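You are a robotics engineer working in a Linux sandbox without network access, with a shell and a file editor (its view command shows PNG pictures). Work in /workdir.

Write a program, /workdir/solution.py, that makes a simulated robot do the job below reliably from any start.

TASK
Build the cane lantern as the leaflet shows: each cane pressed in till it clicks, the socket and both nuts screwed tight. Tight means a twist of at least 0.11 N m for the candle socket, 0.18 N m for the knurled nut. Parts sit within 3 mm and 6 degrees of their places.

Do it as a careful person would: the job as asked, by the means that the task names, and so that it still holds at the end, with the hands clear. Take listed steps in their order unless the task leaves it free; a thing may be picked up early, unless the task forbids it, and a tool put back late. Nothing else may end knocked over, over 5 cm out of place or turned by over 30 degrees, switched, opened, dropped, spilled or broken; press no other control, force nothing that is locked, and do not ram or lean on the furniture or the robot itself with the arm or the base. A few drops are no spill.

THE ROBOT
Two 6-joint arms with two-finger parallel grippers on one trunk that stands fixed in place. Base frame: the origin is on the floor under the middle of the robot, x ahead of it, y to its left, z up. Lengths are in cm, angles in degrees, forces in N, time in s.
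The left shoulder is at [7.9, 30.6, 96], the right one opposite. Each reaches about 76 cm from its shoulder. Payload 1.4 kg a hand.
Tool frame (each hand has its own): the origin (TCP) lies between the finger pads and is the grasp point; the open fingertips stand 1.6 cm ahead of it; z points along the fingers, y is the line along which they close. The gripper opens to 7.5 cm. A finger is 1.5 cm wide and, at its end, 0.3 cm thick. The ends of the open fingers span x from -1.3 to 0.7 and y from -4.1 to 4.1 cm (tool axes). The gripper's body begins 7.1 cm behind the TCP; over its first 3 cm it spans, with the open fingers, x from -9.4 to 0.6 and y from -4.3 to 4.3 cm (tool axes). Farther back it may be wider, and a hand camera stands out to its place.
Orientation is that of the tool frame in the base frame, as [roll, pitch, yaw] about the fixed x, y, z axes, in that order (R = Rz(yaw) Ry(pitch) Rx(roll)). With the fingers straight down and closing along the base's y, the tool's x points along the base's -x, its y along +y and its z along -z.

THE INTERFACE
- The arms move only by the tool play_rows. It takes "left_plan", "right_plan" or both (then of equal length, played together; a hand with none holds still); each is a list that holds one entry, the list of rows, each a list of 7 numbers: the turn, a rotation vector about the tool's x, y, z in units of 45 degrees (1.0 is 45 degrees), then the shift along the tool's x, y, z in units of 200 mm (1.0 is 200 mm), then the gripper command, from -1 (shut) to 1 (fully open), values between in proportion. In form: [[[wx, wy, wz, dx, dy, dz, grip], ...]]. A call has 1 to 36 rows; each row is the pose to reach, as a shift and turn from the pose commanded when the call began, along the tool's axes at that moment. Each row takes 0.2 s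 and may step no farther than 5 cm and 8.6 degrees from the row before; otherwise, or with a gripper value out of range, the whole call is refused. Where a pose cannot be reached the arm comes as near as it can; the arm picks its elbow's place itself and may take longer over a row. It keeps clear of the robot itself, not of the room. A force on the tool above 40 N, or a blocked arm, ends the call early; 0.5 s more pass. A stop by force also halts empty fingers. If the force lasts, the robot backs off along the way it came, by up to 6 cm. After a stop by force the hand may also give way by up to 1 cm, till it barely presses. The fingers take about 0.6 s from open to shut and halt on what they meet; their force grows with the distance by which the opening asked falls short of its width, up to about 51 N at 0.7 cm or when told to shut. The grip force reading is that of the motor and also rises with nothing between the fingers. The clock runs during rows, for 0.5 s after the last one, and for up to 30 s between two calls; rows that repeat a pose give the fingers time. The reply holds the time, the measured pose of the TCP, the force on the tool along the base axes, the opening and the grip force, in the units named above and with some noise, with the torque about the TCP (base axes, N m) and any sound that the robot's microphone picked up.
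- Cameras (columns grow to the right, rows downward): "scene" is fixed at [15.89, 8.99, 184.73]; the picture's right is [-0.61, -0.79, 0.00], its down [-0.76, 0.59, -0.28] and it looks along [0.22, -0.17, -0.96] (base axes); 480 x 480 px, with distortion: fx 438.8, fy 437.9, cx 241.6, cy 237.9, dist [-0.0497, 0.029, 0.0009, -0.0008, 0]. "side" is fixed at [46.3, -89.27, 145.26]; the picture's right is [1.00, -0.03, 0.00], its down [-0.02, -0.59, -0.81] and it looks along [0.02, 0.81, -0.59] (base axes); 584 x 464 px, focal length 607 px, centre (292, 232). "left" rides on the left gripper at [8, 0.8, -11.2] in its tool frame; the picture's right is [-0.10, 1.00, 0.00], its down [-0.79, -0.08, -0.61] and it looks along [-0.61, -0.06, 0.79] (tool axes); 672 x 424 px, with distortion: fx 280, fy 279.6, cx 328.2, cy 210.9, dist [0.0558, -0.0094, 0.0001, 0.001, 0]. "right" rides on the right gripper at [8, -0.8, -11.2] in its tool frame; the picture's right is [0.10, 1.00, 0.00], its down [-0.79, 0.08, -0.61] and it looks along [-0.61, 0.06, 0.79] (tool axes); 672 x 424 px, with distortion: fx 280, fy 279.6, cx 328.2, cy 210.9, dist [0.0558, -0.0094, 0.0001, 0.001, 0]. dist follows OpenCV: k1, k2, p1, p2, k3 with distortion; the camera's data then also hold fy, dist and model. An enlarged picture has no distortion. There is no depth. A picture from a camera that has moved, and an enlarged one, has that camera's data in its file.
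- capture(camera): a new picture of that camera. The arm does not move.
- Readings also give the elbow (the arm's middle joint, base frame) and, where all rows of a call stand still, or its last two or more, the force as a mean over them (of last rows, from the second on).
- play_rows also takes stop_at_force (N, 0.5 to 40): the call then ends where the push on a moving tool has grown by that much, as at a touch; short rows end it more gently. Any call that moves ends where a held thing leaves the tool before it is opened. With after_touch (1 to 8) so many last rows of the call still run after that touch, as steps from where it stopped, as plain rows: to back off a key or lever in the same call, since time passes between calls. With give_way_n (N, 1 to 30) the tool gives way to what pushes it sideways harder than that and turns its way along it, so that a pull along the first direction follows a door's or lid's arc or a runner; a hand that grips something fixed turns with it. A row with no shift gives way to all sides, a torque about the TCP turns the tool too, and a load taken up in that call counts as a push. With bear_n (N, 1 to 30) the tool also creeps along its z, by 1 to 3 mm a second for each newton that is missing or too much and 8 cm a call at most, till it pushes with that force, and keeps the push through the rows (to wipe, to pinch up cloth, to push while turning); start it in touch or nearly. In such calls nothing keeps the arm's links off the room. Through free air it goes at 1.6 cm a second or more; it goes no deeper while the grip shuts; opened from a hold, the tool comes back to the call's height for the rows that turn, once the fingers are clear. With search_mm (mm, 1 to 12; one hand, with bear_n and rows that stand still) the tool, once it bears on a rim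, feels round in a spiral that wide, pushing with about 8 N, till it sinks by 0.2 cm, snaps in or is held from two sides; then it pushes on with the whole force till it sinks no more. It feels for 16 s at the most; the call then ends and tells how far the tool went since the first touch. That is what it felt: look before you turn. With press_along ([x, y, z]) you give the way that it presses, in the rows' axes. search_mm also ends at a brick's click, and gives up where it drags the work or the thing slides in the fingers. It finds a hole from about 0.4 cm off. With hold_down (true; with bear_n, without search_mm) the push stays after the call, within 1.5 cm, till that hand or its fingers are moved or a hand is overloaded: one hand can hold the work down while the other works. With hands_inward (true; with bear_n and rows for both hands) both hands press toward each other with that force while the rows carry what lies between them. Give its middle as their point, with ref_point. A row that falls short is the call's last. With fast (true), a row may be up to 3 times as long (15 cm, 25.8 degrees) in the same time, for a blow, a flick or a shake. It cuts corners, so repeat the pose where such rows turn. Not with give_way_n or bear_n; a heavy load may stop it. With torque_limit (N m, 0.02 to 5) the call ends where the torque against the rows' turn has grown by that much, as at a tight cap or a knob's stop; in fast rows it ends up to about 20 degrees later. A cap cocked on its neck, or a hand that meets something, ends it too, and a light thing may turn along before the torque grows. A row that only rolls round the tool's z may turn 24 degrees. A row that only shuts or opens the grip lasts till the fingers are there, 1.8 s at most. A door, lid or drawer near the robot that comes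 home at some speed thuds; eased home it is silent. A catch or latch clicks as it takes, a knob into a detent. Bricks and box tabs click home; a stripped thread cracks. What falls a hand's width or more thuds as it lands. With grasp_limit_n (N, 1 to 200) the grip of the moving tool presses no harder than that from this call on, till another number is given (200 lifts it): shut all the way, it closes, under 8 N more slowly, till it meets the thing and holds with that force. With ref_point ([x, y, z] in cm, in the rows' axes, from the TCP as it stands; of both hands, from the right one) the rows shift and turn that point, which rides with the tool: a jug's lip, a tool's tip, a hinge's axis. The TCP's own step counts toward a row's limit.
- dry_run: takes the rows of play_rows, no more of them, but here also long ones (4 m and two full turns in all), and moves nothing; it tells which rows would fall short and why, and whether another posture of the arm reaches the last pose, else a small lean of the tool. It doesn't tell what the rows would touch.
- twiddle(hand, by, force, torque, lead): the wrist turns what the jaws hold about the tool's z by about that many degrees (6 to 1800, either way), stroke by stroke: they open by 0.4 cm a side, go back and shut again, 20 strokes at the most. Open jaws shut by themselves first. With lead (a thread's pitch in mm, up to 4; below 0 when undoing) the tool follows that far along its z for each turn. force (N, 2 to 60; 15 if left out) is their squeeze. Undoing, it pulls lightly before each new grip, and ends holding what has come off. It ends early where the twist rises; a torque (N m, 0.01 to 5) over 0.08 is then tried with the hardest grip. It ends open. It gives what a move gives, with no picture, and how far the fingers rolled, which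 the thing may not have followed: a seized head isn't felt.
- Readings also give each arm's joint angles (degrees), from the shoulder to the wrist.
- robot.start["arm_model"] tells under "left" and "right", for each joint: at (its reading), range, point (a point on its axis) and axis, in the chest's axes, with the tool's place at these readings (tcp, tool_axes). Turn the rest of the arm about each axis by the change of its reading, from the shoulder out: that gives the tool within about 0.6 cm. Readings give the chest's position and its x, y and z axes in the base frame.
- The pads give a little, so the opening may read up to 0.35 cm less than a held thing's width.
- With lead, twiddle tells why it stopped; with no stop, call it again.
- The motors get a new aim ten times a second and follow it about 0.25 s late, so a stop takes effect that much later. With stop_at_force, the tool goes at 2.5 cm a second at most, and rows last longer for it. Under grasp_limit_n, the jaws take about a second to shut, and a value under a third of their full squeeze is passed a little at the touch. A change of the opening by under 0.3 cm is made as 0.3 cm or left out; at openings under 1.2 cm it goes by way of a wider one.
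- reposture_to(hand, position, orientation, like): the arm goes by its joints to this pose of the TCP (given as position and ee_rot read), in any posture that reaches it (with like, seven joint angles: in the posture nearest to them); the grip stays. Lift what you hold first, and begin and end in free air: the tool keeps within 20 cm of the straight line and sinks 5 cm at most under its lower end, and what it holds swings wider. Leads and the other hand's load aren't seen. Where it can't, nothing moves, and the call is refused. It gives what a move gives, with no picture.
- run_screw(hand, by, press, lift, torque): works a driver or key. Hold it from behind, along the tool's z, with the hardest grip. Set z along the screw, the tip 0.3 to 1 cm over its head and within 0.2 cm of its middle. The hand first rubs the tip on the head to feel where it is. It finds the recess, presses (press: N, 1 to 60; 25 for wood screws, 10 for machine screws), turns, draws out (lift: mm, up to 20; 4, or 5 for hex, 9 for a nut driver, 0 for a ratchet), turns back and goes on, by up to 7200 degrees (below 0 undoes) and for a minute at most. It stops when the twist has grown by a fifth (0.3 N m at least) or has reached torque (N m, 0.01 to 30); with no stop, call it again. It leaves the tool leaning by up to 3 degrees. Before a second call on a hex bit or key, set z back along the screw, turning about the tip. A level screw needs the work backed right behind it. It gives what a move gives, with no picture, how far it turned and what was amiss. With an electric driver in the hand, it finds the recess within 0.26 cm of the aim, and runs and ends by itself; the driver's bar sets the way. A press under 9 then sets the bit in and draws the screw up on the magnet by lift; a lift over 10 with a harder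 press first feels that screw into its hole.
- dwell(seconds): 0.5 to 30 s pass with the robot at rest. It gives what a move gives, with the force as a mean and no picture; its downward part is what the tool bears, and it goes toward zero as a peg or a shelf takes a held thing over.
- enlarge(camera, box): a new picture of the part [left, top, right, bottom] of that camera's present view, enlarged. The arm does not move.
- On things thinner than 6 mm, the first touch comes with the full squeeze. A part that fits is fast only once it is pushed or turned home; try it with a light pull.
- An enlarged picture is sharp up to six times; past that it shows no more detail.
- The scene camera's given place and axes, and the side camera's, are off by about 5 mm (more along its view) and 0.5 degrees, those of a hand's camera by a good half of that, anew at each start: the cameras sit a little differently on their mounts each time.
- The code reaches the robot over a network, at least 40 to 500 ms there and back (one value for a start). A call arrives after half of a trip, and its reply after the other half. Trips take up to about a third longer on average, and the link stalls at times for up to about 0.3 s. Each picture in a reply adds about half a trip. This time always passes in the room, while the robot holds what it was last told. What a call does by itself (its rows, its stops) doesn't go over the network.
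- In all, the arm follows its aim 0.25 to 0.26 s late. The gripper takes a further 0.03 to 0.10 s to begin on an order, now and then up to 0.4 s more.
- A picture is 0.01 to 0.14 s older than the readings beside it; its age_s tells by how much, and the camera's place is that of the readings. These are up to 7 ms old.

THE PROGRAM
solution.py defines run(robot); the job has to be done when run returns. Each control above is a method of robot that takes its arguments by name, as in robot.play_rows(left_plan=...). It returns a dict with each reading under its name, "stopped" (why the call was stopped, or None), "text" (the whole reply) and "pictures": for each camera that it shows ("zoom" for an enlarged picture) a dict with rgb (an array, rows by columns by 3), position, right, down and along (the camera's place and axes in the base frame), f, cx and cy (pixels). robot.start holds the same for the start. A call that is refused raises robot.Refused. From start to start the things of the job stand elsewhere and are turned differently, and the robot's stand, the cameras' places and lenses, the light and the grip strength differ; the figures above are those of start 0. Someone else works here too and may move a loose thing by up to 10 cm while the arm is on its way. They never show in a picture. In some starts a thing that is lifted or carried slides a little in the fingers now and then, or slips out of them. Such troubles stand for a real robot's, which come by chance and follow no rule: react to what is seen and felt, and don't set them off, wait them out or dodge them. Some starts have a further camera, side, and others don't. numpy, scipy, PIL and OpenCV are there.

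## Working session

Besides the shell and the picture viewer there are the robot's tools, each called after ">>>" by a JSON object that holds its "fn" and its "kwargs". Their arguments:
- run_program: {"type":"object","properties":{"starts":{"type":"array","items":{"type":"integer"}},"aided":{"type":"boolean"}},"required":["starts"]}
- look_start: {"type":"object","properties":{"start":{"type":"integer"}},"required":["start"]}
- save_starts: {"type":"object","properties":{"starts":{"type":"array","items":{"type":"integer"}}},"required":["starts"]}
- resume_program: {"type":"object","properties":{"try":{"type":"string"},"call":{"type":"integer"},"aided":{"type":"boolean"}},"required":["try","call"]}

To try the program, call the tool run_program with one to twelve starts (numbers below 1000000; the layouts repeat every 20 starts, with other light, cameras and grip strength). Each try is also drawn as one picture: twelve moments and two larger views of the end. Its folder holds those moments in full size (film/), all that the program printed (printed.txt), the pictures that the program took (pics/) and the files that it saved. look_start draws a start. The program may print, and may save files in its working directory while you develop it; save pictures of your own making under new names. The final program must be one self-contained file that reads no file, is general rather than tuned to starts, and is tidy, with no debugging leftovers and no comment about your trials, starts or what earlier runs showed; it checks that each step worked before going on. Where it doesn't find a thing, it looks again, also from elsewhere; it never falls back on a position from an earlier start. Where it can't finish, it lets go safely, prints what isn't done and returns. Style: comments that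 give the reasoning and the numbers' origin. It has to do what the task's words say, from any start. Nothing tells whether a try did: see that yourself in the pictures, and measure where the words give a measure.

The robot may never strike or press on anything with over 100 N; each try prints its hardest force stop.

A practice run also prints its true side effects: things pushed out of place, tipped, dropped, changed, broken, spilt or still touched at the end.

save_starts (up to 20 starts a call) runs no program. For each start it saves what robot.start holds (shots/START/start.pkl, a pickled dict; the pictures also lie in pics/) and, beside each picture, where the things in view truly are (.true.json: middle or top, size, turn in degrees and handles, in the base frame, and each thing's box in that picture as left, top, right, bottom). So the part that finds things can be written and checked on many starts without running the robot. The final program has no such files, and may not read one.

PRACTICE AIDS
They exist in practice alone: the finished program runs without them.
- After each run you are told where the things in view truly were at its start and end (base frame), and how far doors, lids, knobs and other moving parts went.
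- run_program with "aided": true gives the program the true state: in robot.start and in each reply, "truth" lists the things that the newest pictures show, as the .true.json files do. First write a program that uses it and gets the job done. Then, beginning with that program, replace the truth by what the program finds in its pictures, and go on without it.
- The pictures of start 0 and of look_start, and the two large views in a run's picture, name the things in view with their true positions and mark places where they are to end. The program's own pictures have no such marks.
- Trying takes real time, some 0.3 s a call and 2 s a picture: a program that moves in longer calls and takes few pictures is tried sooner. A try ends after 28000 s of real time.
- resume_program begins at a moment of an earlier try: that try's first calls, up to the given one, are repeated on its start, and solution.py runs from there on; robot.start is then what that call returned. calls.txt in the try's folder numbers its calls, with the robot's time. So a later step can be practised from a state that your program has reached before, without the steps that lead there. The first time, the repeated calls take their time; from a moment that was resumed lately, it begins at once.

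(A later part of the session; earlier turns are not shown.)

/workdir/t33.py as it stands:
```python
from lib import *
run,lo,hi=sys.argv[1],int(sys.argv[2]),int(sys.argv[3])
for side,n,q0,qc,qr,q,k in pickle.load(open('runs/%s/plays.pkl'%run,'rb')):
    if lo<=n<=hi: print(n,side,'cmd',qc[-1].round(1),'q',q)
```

```bash
cd /workdir; show(){ L=runs/036_start$1/log.txt; n=$(grep -n "^\[$2 " $L | head -1 | cut -d: -f1); sed -n "$((n-$3)),$((n+$4))p" $L | cut -c1-${5:-210}; }; echo 60a; show 60 85 9 4 300; echo; echo 60b; show 60 523 10 6 330; echo; echo 62; show 62 83 5 6 300; echo 66;  show 66 450 6 6; echo 78; show 78 916 6 6
```

```text
60a
[74 160s]   spot ring [51.58  5.63 73.93] yaw 2.0 tilt 0.1 TRUE [50.6, 6.3] z[74.0, 75.4] yaw -74.0 tilt 0
[74 160s] approach> left ring [47.61  0.85 76.01] heading -37 lean 20
[77 168s]    fit f0077_59.jpg r7.8 sup 1.00 n 331 step [-0.03  0.04  0.05  0.19  0.09  0.24]
[77 168s]   spot ring [51.54  5.67 74.06] yaw 2.2 tilt 0.2 TRUE [50.6, 6.3] z[74.0, 75.4] yaw -74.0 tilt 0
[79 172s]   steer z 77.12 miss [-0.01 -0.23  0.09 -0.27 -0.04 -0.12]
[80 173s]   steer z 76.12 miss [-0.07 -0.14 -0.02 -0.28 -0.05 -0.12]
[81 174s]   steer z 75.52 miss [-0.02 -0.06 -0.06 -0.08  0.06 -0.18]
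[82 175s]   steer z 75.12 miss [ 0.13 -0.02  0.06  0.18 -0.36  0.19]
[83 177s]   grip (0, 200) width 3.23
[85 181s]    play_rows {'stopped': 'stopped in row 8 (left hand): the held thing left the tool; the commanded pose is now the measured one', 'stopped in row 8 (left hand)': 'the held thing left the tool; the commanded pose is now the measured one'}
[85 181s] recover> SETBACK Setback('a move was cut short') [('right', None, 7.5, None), ('left', 'ring', 0.0, 'stopped in row 8 (left hand): the held thing left the tool; the commanded pose is now the measured one')] attempt>place_foot><genexpr>>shift>set_down>travel>move>run_rows>
[86 182s]   grip (0,) width 0.0
[87 184s]   grip (4.6,) width 4.65
[98 192s]   scene_views

60b
[512 872s] === STEP 7 cane 2
[512 872s] approach> right cane 2 [ 43.23 -39.5   82.81] heading -61 lean 20
[515 880s]    fit f0515_108.jpg r9.9 sup 0.94 n 404 step [-0.02  0.08  0.03 -0.4   0.18  0.14]
[515 880s]   spot right rack [ 49.07 -39.83  74.04] yaw -1.0 tilt 0.4 
[517 883s]   steer z 83.92 miss [-0.3   0.77 -0.49  0.29  0.42  0.5 ]
[518 884s]   steer z 82.92 miss [-0.09  0.25 -0.25  0.14 -0.01  0.11]
[519 885s]   steer z 82.32 miss [-0.12  0.15 -0.14  0.05 -0.05  0.1 ]
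[520 886s]   steer z 81.92 miss [-0.05  0.15 -0.07  0.05 -0.04  0.1 ]
[521 887s]   grip (0, 200) width 0.75
[522 890s] lower_into> right cane 2 [33.83  5.82 82.81] heading 62 lean 20
[523 895s]    play_rows {'stopped': 'stopped in row 21 (right hand): the held thing left the tool; the commanded pose is now the measured one', 'heard': 'thud, thud', 'stopped in row 21 (right hand)': 'the held thing left the tool; the commanded pose is now the measured one'}
[523 895s] recover> SETBACK Setback('a move was cut short') [('right', 'cane 2', 0.0, 'stopped in row 21 (right hand): the held thing left the tool; the commanded pose is now the measured one'), ('left', None, 4.17, None)] attempt>fit_cane>lower_into>look_ahead>travel>move>run_rows>
[524 896s]   grip (0,) width 0.0
[525 897s]   grip (2.2,) width 2.21
[526 899s] approach> right cane 2 [ 47.05 -39.48  82.81] heading -68 lean 20
[529 907s]    fit f0529_109.jpg r9.9 sup 0.94 n 340 step [ 0.   -0.01 -0.05 -0.41  0.16  0.11]
[529 907s]   spot right rack [ 49.08 -39.84  73.95] yaw -0.9 tilt 0.4 

62
[78 165s]   steer z 77.49 miss [ 0.05  0.19  0.29  0.32 -0.14 -0.08]
[79 166s]   steer z 76.49 miss [-0.01  0.14  0.03  0.32 -0.14  0.01]
[80 168s]   steer z 75.89 miss [-0.06 -0.   -0.09 -0.17  0.08 -0.02]
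[81 169s]   steer z 75.49 miss [ 0.04  0.04 -0.03 -0.03 -0.06 -0.12]
[82 171s]   grip (0, 30) width 2.5
[83 173s]    play_rows {'stopped': 'stopped in row 6 (right hand): the held thing left the tool; the commanded pose is now the measured one', 'stopped in row 6 (right hand)': 'the held thing left the tool; the commanded pose is now the measured one'}
[83 173s] recover> SETBACK Setback('a move was cut short') [('right', 'nut 2', 0.06, 'stopped in row 6 (right hand): the held thing left the tool; the commanded pose is now the measured one'), ('left', None, 7.49, None)] attempt>place_foot><genexpr>>shift>take>lift>move>run_rows>
[84 174s]   grip (0,) width 0.0
[85 176s]   grip (4.0,) width 4.0
[96 184s]   scene_views
[97 184s]   TRUTH foot [53.2, 1.5] z74.0 y5.0 t0; candle [47.2, -39.2] z74.0 y-145.0 t0; glass [77.6, -25.2] z74.0 y21.0 t0; ring [38.2, 21.6] z74.0 y-14.0 t0; socket [50.3, -12.6] z74.0 y-38.0 t0
[97 184s]   found {'ring': (38.3, 22.7), 'socket': (50.2, -11.7), 'nut 1': (37.2, 4.6), 'nut 2': (56.0, 18.4), 'candle': (47.8, -38.1), 'glass': (78.4, -24.4)}
66
[444 793s]    fit f0444_86.jpg r2.8 sup 0.85 n 140 step [-0.11 -0.09 -0.04 -0.25  0.06 -0.  ]
[444 793s]   spot glass [ 40.09 -43.63  73.95] yaw -0.0 tilt 0.3 TRUE [39.0, -43.7] z[74.0, 81.6] yaw -145.0 tilt 0
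[446 796s]   steer z 82.17 miss [ 0.05  0.27 -0.02 -0.04 -0.11  0.24]
[447 798s]   steer z 81.17 miss [ 0.03  0.14 -0.04 -0.02 -0.04  0.14]
[448 799s]   steer z 80.57 miss [-0.04  0.06 -0.05 -0.03 -0.05  0.04]
[449 800s]   steer z 80.17 miss [ 0.02  0.06  0.02 -0.03 -0.06  0.14]
[450 806s]   grip (0, 15) width 0.0
[450 806s] recover> SETBACK Lost('the glass is not where it was') [('right', 'glass', 0.0, None), ('left', None, 4.2, None)] attempt>fit>fetch>take>close_on>
[451 807s]   grip (7.5,) width 7.5
[462 813s]   scene_views
[463 813s]   TRUTH foot [41.5, 11.7] z74.0 y137.0 t0; candle [41.5, 11.7] z77.2 y-140.0 t0; glass [40.4, -50.7] z74.0 y-142.0 t0; ring [61.6, 15.3] z74.0 y76.0 t0; socket [41.5, 11.7] z75.8 y28.0 t0
[463 813s]   found {'ring': (62.3, 15.8), 'nut 1': (35.1, 3.3), 'nut 2': (64.2, 34.1), 'glass': (41.3, -50.8)}
[465 822s]    fit f0465_87.jpg r2.8 sup 0.91 n 159 step [ 0.19  0.29 -0.06 -0.19  0.01  0.01]
78
[910 1728s]   steer z 75.25 miss [-0.06  0.11  0.01  0.    0.08  0.08]
[911 1730s]   steer z 74.85 miss [ 0.13  0.1   0.42  0.01 -0.13  0.1 ]
[912 1731s]   steer z 74.85 miss [ 0.23  0.09  0.49  0.02 -0.54  0.03]
[913 1732s]   steer z 74.85 miss [ 0.23  0.11  0.53  0.06 -0.63  0.13]
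[914 1733s]   steer z 74.85 miss [ 0.22  0.09  0.5   0.45 -0.51  0.19]
[915 1734s]   steer z 74.85 miss [ 0.22  0.09  0.5   0.42 -0.62  0.11]
[916 1737s]    play_rows {'stopped': 'stopped in row 2 (left hand): the held thing left the tool; the commanded pose is now the measured one', 'stopped in row 2 (left hand)': 'the held thing left the tool; the 
[916 1737s]   grip (0, 30) width 0.05
[916 1737s] recover> SETBACK Lost('the nut 1 is not where it was') [('right', None, 2.16, None), ('left', 'nut 1', 0.05, 'stopped in row 2 (left hand): the held thing left the tool; the commanded pose is now th
[917 1738s]   grip (4.0,) width 3.96
[928 1747s]   scene_views
[929 1747s]   TRUTH foot [44.1, -2.7] z74.0 y-94.0 t0; candle [44.1, -2.6] z77.2 y124.0 t0; glass [44.1, -2.6] z75.8 y86.0 t0; ring [44.1, -2.7] z81.6 y-119.0 t0; socket [44.1, -2.7] z75.8 y-90.0 t0
[929 1747s]   found {'nut 1': (58.8, 32.3), 'nut 2': (76.6, 34.5)}
```

```bash
cd /workdir; show(){ L=runs/036_start$1/log.txt; n=$(grep -n "^\[$2 " $L | head -1 | cut -d: -f1); sed -n "$((n-$3)),$((n+$4))p" $L | cut -c1-${5:-210}; }; echo 75; show 75 849 30 16 250; python3 t33.py 036_start75 843 853
```

```text
75
[818 1425s] approach> left nut 1 [60.6  27.59 76.11] heading -0 lean 20
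[821 1433s]    fit f0821_175.jpg r1.3 sup 0.95 n 40 step [ 0.14  0.04  0.37 -0.   -0.01 -0.  ]
[821 1433s]   spot nut 1 [61.09 27.62 74.32] yaw -0.0 tilt 0.0 
[823 1436s]   steer z 77.54 miss [ 0.1   0.22  0.08 -0.04 -0.31 -0.03]
[824 1438s]   steer z 76.54 miss [ 0.06  0.16  0.14 -0.05 -0.43 -0.03]
[825 1439s]   steer z 75.94 miss [ 0.02  0.09 -0.04 -0.02  0.06 -0.13]
[826 1440s]   steer z 75.54 miss [ 0.06  0.03  0.05 -0.02 -0.04 -0.12]
[827 1442s]   grip (0, 30) width 2.48
[828 1444s] lower_into> left nut 1 [44.2  -5.36 85.11] heading 22 lean 20
[830 1450s]    fit f0830_176.jpg r7.8 sup 0.89 n 413 step [-0.1  -0.12  0.09  0.38  0.06  0.07]
[830 1450s]   spot foot [38.41 -5.1  74.04] yaw 180.0 tilt 0.4 TRUE [39.5, -5.6] z[74.0, 84.0] yaw -1.0 tilt 0
[833 1455s]    fit f0833_177.jpg r1.3 sup 1.00 n 16 step [ 0.11  0.    0.06 -0.   -0.41  0.  ]
[833 1455s]    fit f0833_178.jpg r1.3 sup 1.00 n 16 step [ 0.09 -0.    0.1  -0.01 -1.15  0.01]
[833 1455s]   look_in_hand nut 1 sup 1.00 [44.57 -2.03 85.99] yaw 22.4 tilt 0.9 pinch [ 0.19 -0.04  1.56] mid -0.04 
[836 1460s]    fit f0836_179.jpg r7.8 sup 0.95 n 241 step [-0.17  0.32  0.09  0.05 -0.11 -0.01]
[836 1460s]   spot foot [38.59 -5.42 74.05] yaw 180.0 tilt 0.1 TRUE [39.5, -5.6] z[74.0, 84.0] yaw -1.0 tilt 0
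[837 1461s]   steer z 85.13 miss [ 0.05  0.23 -0.12 -0.05 -0.18  0.  ]
[838 1462s]   steer z 84.83 miss [ 0.07  0.    0.01 -0.13 -0.22 -0.02]
[839 1462s]    fit f0839_180.jpg r7.8 sup 0.97 n 225 step [-0.18  0.21  0.18  0.03 -0.14 -0.03]
[839 1462s]   spot foot [38.77 -5.63 74.13] yaw 179.9 tilt 0.1 TRUE [39.5, -5.6] z[74.0, 84.0] yaw -1.0 tilt 0
[840 1464s]   steer z 84.72 miss [ 0.13 -0.02 -0.03 -0.26 -0.3   0.14]
[841 1465s]   steer z 84.44 miss [-0.09  0.02 -0.34  0.19  0.08  0.03]
[842 1466s]   steer z 84.16 miss [-0.12  0.03 -0.09  0.18  0.08  0.03]
[843 1468s]   steer z 83.88 miss [-0.16  0.04  0.14  0.13 -0.05 -0.  ]
[844 1469s]   steer z 83.60 miss [-0.11  0.02  0.43  0.12 -0.04  0.  ]
[845 1470s]   press 3 z 83.92 miss [-0.16  0.02  0.03  0.09  0.05  0.  ] F [0.4, 0.9, 3.3]
[846 1472s]   steer z 85.16 miss [-0.25  0.11 -0.32  0.43  0.3  -0.07]
[846 1472s]   sounded nut 1 [ 0.13  0.01 -0.21]
[847 1474s]   steer z 84.82 miss [ 1.37 -1.42  1.54 -3.53 -3.8  -0.06]
[848 1475s]   steer z 84.47 miss [ 0.34 -0.38 -0.32 -0.53 -0.77 -0.33]
[849 1476s]    play_rows {'stopped': 'stopped in row 2 (left hand): the force on the tool passed its limit at 40 N (the readings are from after the stop); the commanded pose is now the measured one', 'stops so far': '1, the hardest at 40 N', 'stopped
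[849 1476s] recover> SETBACK Setback('a move was cut short') [('right', None, 2.23, None), ('left', 'nut 1', 2.48, 'stopped in row 2 (left hand): the force on the tool passed its limit at 40 N (the readings are from after the stop); the commanded pos
[850 1478s]    play_rows {'stops so far': '1, the hardest at 40 N'}
[850 1478s]   grip (0,) width 2.48
[851 1483s]    play_rows {'stops so far': '1, the hardest at 40 N'}
[852 1486s]    play_rows {'stops so far': '1, the hardest at 40 N'}
[853 1486s]    fit f0853_181.jpg r1.3 sup 0.72 n 18 step [-0.1  -0.03  0.16  0.09  2.34 -0.09]
[853 1486s]    fit f0853_182.jpg r1.3 sup 0.77 n 22 step [-0.07 -0.01  0.17 -0.2   6.75  0.17]
[853 1486s]   look_in_hand nut 1 sup 0.72 [64.7  26.86 83.24] yaw 0.6 tilt 7.2 pinch [ 0.23 -0.06  1.5 ] mid -0.05 
[854 1488s]    play_rows {'stops so far': '1, the hardest at 40 N'}
[854 1488s]   steer z 74.95 miss [ 3.48 -0.81  8.14 -1.92 -9.07  0.37]
[855 1490s]    play_rows {'stops so far': '1, the hardest at 40 N'}
[855 1490s]   steer z 74.54 miss [ 3.86 -0.67  7.6  -1.43 -9.26 -0.21]
[856 1494s]    play_rows {'stops so far': '1, the hardest at 40 N'}
[856 1494s]   steer z 82.04 miss [-0.05 -0.07  0.69 -0.22 -1.21 -0.  ]
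[857 1495s]    play_rows {'stops so far': '1, the hardest at 40 N'}
[857 1495s]   grip (4.0,) width 3.97
843 left cmd [ 44.1  62.2  35.5  70.3 104.8  62.3] q [ 44.1  60.8  37.9  69.3 105.   62.3]
844 left cmd [ 44.1  62.   36.4  69.5 104.8  62.3] q [ 44.1  60.9  37.7  69.3 105.   62.3]
845 left cmd [ 44.1  63.3  36.   71.  104.7  62.2] q [ 44.1  61.   37.7  69.3 105.   62.3]
846 left cmd [ 44.1  63.2  30.7  74.1 104.8  62.3] q [ 44.1  61.9  33.9  72.6 105.   62.3]
847 left cmd [ 44.2  70.6  17.   80.3 104.8  62.4] q [ 44.2  66.2  22.8  73.6 105.   62.4]
848 left cmd [ 44.2  68.8  21.4  77.7 104.8  62.4] q [ 44.2  66.6  26.8  73.5 105.   62. ]
849 left cmd [ 44.2  69.   20.7  78.7 104.8  62.5] q [ 44.1  66.5  29.   73.6 105.   61.8]
850 left cmd [ 44.1  66.5  28.8  73.7 105.   61.9] q [ 44.1  66.1  28.5  73.2 105.   61.9]
851 left cmd [ 2.2 65.2 24.9 66.  88.3 -0.2] q [ 2.2 65.6 28.5 65.  86.7  1. ]
852 left cmd [ 2.2 66.9 45.6 43.9 88.3 -0.2] q [ 2.4 61.8 40.9 44.9 87.3  1. ]
```

```bash
cd /workdir; ls; wc -c src/*; cat src/a_geom.py src/b_parts.py src/c_view.py
```

```text
bot.py
cam.py
dev_hooks.py
dev_tiles.py
ed.py
exp1.py
exp2.py
exp3.py
exp4.py
exp5.py
fit0.py
fit1.py
kin.py
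lib.py
meas.py
mk.sh
mont.py
pics
runs
sb.sh
shots
solution.py
src
start0
t1.py
t10.py
t11.py
t12.py
t13.py
t14.py
t15.py
t16.py
t17.py
t18.py
t19.py
t2.py
t20.py
t21.py
t22.py
t23.py
t24.py
t25.py
t26.py
t27.py
t28.py
t29.py
t3.py
t30.py
t31.py
t32.py
t33.py
t34.py
t35.py
t36.py
t37.py
t38.py
t39.py
t4.py
t40.py
t5.py
t6.py
t7.py
t8.py
t9.py
tmp
x1.py
x10.py
x11.py
x12.py
x13.py
x2.py
x3.py
x4.py
x5.py
x6.py
x7.py
x8.py
x9.py
 3006 src/a_geom.py
 5877 src/b_parts.py
 3199 src/c_view.py
 8862 src/d_fit.py
14956 src/e_arm.py
 8692 src/f_survey.py
17824 src/g_bench.py
17952 src/h_hands.py
17387 src/i_build.py
97755 total
"""Build the cane lantern: socket, candle, glass, twelve canes, ring and two nuts.

Lengths are in cm and angles in degrees unless a name says otherwise.  Poses are 4x4 matrices in the base
frame.  The scene camera finds the parts to about a centimetre.  Everything finer is seen by the hand that does
the work, by fitting a part's outline to an enlarged picture shortly before it is taken or put down.
"""
from collections import namedtuple
from contextlib import contextmanager
from functools import lru_cache, partial
from itertools import product

import cv2
import numpy as np
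from scipy.ndimage import gaussian_filter1d
from scipy.spatial import ConvexHull

UP = np.array([0.0, 0.0, 1.0])


class Setback(Exception):
    """A step did not work; whoever catches this looks again and has another go."""


class Lost(Setback):
    """A thing is not where it was last seen, so the whole table has to be looked over."""

    def __init__(self, name):
        super().__init__('the %s is not where it was' % name)
        self.name = name


# ---------------------------------------------------------------- geometry

def rot(vector):
    """The rotation matrix of a rotation vector in degrees."""
    return cv2.Rodrigues(np.radians(np.asarray(vector, float)))[0]


def rotvec(R):
    return np.degrees(cv2.Rodrigues(np.ascontiguousarray(R))[0].ravel())


def squared_up(M):
    """The rotation nearest to a matrix of rounded axes."""
    U, _, V = np.linalg.svd(M)
    return U @ V


def frame(position=(0, 0, 0), R=None):
    T = np.eye(4)
    T[:3, 3] = position
    if R is not None:
        T[:3, :3] = R
    return T


def inv(T):
    return frame(-T[:3, :3].T @ T[:3, 3], T[:3, :3].T)


def carried(T, points):
    return np.asarray(points, float) @ T[:3, :3].T + T[:3, 3]


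def nudged(T, step):
    """T shifted by step[:3] and turned about its own origin by step[3:], both along the base axes."""
    return frame(T[:3, 3] + step[:3], rot(step[3:6]) @ T[:3, :3])


def gap_to(T, goal):
    """The step that nudges T onto goal."""
    return np.r_[goal[:3, 3] - T[:3, 3], rotvec(goal[:3, :3] @ T[:3, :3].T)]


def raised(T, height):
    return frame(T[:3, 3] + height * UP, T[:3, :3])


def upright(position, yaw=0.0):
    return frame(position, rot(yaw * UP))


def bearing(vector):
    return np.degrees(np.arctan2(vector[1], vector[0]))


def toward(angle):
    a = np.radians(angle)
    return np.stack([np.cos(a), np.sin(a), 0 * a], -1)


def wrapped(angle, period=360.0):
    return (angle + period / 2) % period - period / 2


def tilt_of(T):
    return np.degrees(np.arccos(np.clip(T[2, 2], -1, 1)))


def flat_distance(a, b):
    return np.linalg.norm((np.asarray(a) - b)[..., :2], axis=-1)


def hand_pose(position, heading, lean=0.0):
    """Fingers down and closing level, leaning forward by lean; the camera looks along heading."""
    return frame(position, rot(heading * UP) @ rot([0, -lean, 0]) @ np.diag([-1.0, 1.0, -1.0]))


def heading_of(T):
    return bearing(T[:3, 1]) - 90


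# ---------------------------------------------------------------- the parts

# Pictures are turned into three tones (see tones_of).  A material is the mix of them that steps down by about 1
# from a part to what lies behind it.
WOOD = (1.2, 0.0, 0.0)
BRASS = (0.0, 4.0, 0.0)
WAX = (4.0, 0.0, 0.7)
PANE = (-1.0, 35.0, 0.0)
SHADE = (0.0, 0.0, -1.5)
NOTHING = (0.0, 0.0, 0.0)


class Shape:
    """A part as upright barrels (x, y, radius, bottom, top, material) and holes (x, y, radius, z, material).

    The origin is the middle of its underside.  Screens are barrels that hide edges but are not fitted.  A rack
    also has a wooden block (length, width, height).
    """

    def __init__(self, barrels=(), holes=(), screens=(), block=None):
        self.barrels, self.holes, self.screens, self.block = list(barrels), list(holes), list(screens), block

    def __add__(self, other):
        return Shape(self.barrels + other.barrels, self.holes + other.holes, self.screens + other.screens, self.block)

    def at(self, offset):
        x, y, z = offset
        shifted = [[(a + x, b + y, r, low + z, high + z, m) for a, b, r, low, high, m in group]
                   for group in (self.barrels, self.screens)]
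        return Shape(shifted[0], [(a + x, b + y, r, h + z, m) for a, b, r, h, m in self.holes], shifted[1])

    def as_screen(self):
        return Shape(screens=self.barrels + self.screens)

    @property
    def radius(self):
        return max(np.hypot(x, y) + r for x, y, r, *_ in self.barrels)

    @property
    def height(self):
        return max(barrel[4] for barrel in self.barrels)

    def hull(self, margin, levels=2):
        """Points round the part, with a margin, less than a cane's width apart."""
        return np.vstack([[x, y, z] + (r + margin) * toward(np.linspace(0, 360, max(12, int(8 * r)), endpoint=False))
                          for x, y, r, low, high, _ in self.barrels for z in np.linspace(low, high, levels)])


# Sizes were measured in enlarged pictures.  Foot and ring share 14 stations; the posts stand at 0 and 7.
PLATE_RADIUS, RING_BORE, STATION_RADIUS = 7.8, 4.6, 6.2
FOOT_TOP, STUD_TOP, RING_HEIGHT, POST_SHOULDER, POST_TOP = 1.8, 2.62, 1.4, 7.6, 10.0
CANE_RADIUS, CANE_LENGTH, CANE_SEAT = 0.45, 8.2, 0.6  # a cane ends as high above the table in rack and foot
RACK_TOP, RACK_PITCH, RACK_SIZE = 2.55, 3.8, (23.8, 3.0)
STATION_ANGLES = np.arange(14) * 360 / 14
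STATIONS = STATION_RADIUS * toward(STATION_ANGLES)
POSTS = (0, 7)
HOLES = [k for k in range(14) if k not in POSTS]

# The outlines end where the chamfers begin, a little short of the faces.
POST = Shape([(0, 0, 0.64, FOOT_TOP, POST_SHOULDER, BRASS), (0, 0, 0.39, POST_SHOULDER, POST_TOP - 0.05, BRASS)])
PLATE = Shape([(0, 0, 7.78, 0.2, FOOT_TOP - 0.15, WOOD)], screens=[(0, 0, 0.4, FOOT_TOP, STUD_TOP, BRASS)])
BARE_FOOT = PLATE + POST.at(STATIONS[0]) + POST.at(STATIONS[7])
FOOT_HOLE = Shape(holes=[(0, 0, 0.45, FOOT_TOP - 0.05, SHADE)])
FOOT = sum((FOOT_HOLE.at(STATIONS[k]) for k in HOLES), BARE_FOOT)
RING = Shape([(0, 0, 7.78, 0.1, RING_HEIGHT - 0.1, WOOD)],
             [(x, y, 0.49, RING_HEIGHT - 0.15, SHADE) for x, y, _ in STATIONS])
CANE = Shape([(0, 0, CANE_RADIUS, 0.22, CANE_LENGTH - 0.22, WOOD)])
SOCKET = Shape([(0, 0, 2.39, 0, 0.23, BRASS), (0, 0, 1.38, 0.4, 2.95, BRASS)])
CANDLE = Shape([(0, 0, 1.1, 0, 3.35, WAX)])
GLASS = Shape([(0, 0, 2.78, 0, 7.6, PANE)])
NUT = Shape([(0, 0, 1.27, 0.1, 1.2, BRASS), (0, 0, 0.7, 1.2, 1.65, BRASS)])

RACK_PLACES = np.array([[(k - 2.5) * RACK_PITCH, 0, CANE_SEAT] for k in range(6)])


def rack_with(places):
    """A rack with canes in these of its six places.  For what it hides, its block is a row of screens."""
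    block = Shape(screens=[(x, 0, 1.6, 0, RACK_TOP, WOOD) for x in np.linspace(-10.6, 10.6, 15)], block=(*RACK_SIZE, RACK_TOP))
    empty = Shape(holes=[(0, 0, 0.48, RACK_TOP - CANE_SEAT, SHADE)])
    return sum(((CANE if k in places else empty).at(place) for k, place in enumerate(RACK_PLACES)), block)


FULL_RACK = rack_with(range(6))

# How a part is taken: the height of the fingertips on it, its width there, the opening that clears it, the squeeze
# and its weight (N); where it is pinched, from which headings, and the turn after which it looks the same.
# The foot is carried by a post and the ring by its wall, both with the pads across the lever of their weight.
Grasp = namedtuple('Grasp', 'tip width opening force weight pinch headings period', defaults=[np.zeros(3), (0,), 0])
GRASPS = {'foot': Grasp(5.6, 1.3, 3.2, 200, 4.0, STATIONS[0], (90, 65, 115, -90, -65, -115), 180),
          'ring': Grasp(0.3, 3.2, 4.6, 200, 1.0, STATIONS[0], (90, -90), 360 / 14),
          'socket': Grasp(1.3, 2.8, 4.2, 30, 0.8), 'candle': Grasp(2.2, 2.2, 3.8, 15, 0.1),
          'glass': Grasp(5.4, 5.6, 7.5, 15, 0.8), 'nut': Grasp(0.45, 2.6, 4.0, 30, 0.5),
          'cane': Grasp(6.5, 0.9, 2.2, 200, 0.0)}

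# How a part goes onto the lantern: its seat's height over the table, how far above that it would land on a miss
# (mouth), and how far above it a light push leaves it once it has gone in (rest).  The slanting view of a hand's
# camera puts the seat a little too near, by ahead.  twist is the least that the task calls tight, in N m.
Fitting = namedtuple('Fitting', 'seat mouth rest ahead twist', defaults=[0.1, 0])
FITTINGS = {'socket': Fitting(FOOT_TOP, STUD_TOP - FOOT_TOP, 0.37, 0.17, 0.11),
            'candle': Fitting(FOOT_TOP + 1.45, 1.55, 0.0), 'glass': Fitting(FOOT_TOP, 0.4, 0.0),
            'cane': Fitting(CANE_SEAT, FOOT_TOP - CANE_SEAT, 0.1),
            'ring': Fitting(POST_SHOULDER, POST_TOP - POST_SHOULDER, 0.0, 0.04),
            'nut': Fitting(POST_SHOULDER + RING_HEIGHT, 1.0, 0.75, 0.04, 0.18)}
INTO_RACK = Fitting(CANE_SEAT, RACK_TOP - CANE_SEAT, 0.0)


def kind_of(name):
    return name.split()[0]


def grasp_of(name):
    return GRASPS[kind_of(name)]

# ---------------------------------------------------------------- pictures

class View:
    """A picture with its camera."""

    def __init__(self, picture, pose=None):
        self.rgb = picture.get('rgb')
        self.pose = self.stated_pose(picture) if pose is None else pose
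        self.f = np.array([picture['f'], picture.get('fy', picture['f'])], float)
        self.centre = np.array([picture['cx'], picture['cy']], float)
        self.dist = np.array(picture.get('dist', [0] * 5), float)
        self.size = np.array(self.rgb.shape[1::-1])
        self.fingers = []  # corner points of each finger, if the camera rides on a hand
        self._tones = None

    @staticmethod
    def stated_pose(picture):
        axes = np.array([picture['right'], picture['down'], picture['along']], float).T
        return frame(picture['position'], squared_up(axes))

    @property
    def tones(self):
        if self._tones is None:
            self._tones = tones_of(cv2.GaussianBlur(self.rgb.astype(np.float32), (0, 0), 1.0))
        return self._tones

    def project(self, points):
        X = (np.asarray(points, float) - self.pose[:3, 3]) @ self.pose[:3, :3]
        depth = np.maximum(X[..., 2], 0.5)
        x, y = X[..., 0] / depth, X[..., 1] / depth
        if self.dist.any():
            k1, k2, p1, p2, k3 = self.dist
            r = np.minimum(x * x + y * y, 2.5)  # beyond the picture's corners the polynomial would fold back
            g = 1 + r * (k1 + r * (k2 + r * k3))
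            x, y = x * g + 2 * p1 * x * y + p2 * (r + 2 * x * x), y * g + p1 * (r + 2 * y * y) + 2 * p2 * x * y
        return np.stack([x, y], -1) * self.f + self.centre

    def shows(self, pixels, margin=0):
        return np.all((pixels >= margin) & (pixels <= self.size - 1 - margin), axis=-1)

    def covered(self, pixels):
        """Which pixels show a finger."""
        hidden = np.zeros(len(pixels), bool)
        for corners in self.fingers:
            sides = ConvexHull(self.project(corners)).equations
            hidden |= np.all(pixels @ sides[:, :2].T + sides[:, 2] < 0, 1)
        return hidden

    def pixels_per_cm(self, point):
        return self.f[0] / max((point - self.pose[:3, 3]) @ self.pose[:3, 2], 1.0)

    def box_round(self, points):
        """The part of the picture that holds these points, or None if they are out of sight."""
        pixels = self.project(points)
        low, high = np.maximum(pixels.min(0), 0), np.minimum(pixels.max(0), self.size)
        return [int(v) for v in np.r_[low, high]] if np.all(high - low > 12) else None


WARM, GREEN, LIGHT = 0, 1, 2


def tones_of(rgb):
    """Log colour ratios, which shade and exposure hardly change, and log brightness.

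    Against the blue-grey table WARM is about +1 for wood and brass and +0.2 for the candle.  GREEN is about
    +0.3 for brass, -0.05 for wood and +0.03 for the glass.
    """
    r, g, b = np.log(np.moveaxis(rgb, -1, 0) + 8)
    return np.stack([r - b, g - (r + b) / 2, (r + g) / 2], -1).astype(np.float32)


def sampled(image, pixels):
    pixels = pixels.astype(np.float32)
    return cv2.remap(image, pixels[..., 0], pixels[..., 1], cv2.INTER_LINEAR, borderMode=cv2.BORDER_REPLICATE)
```

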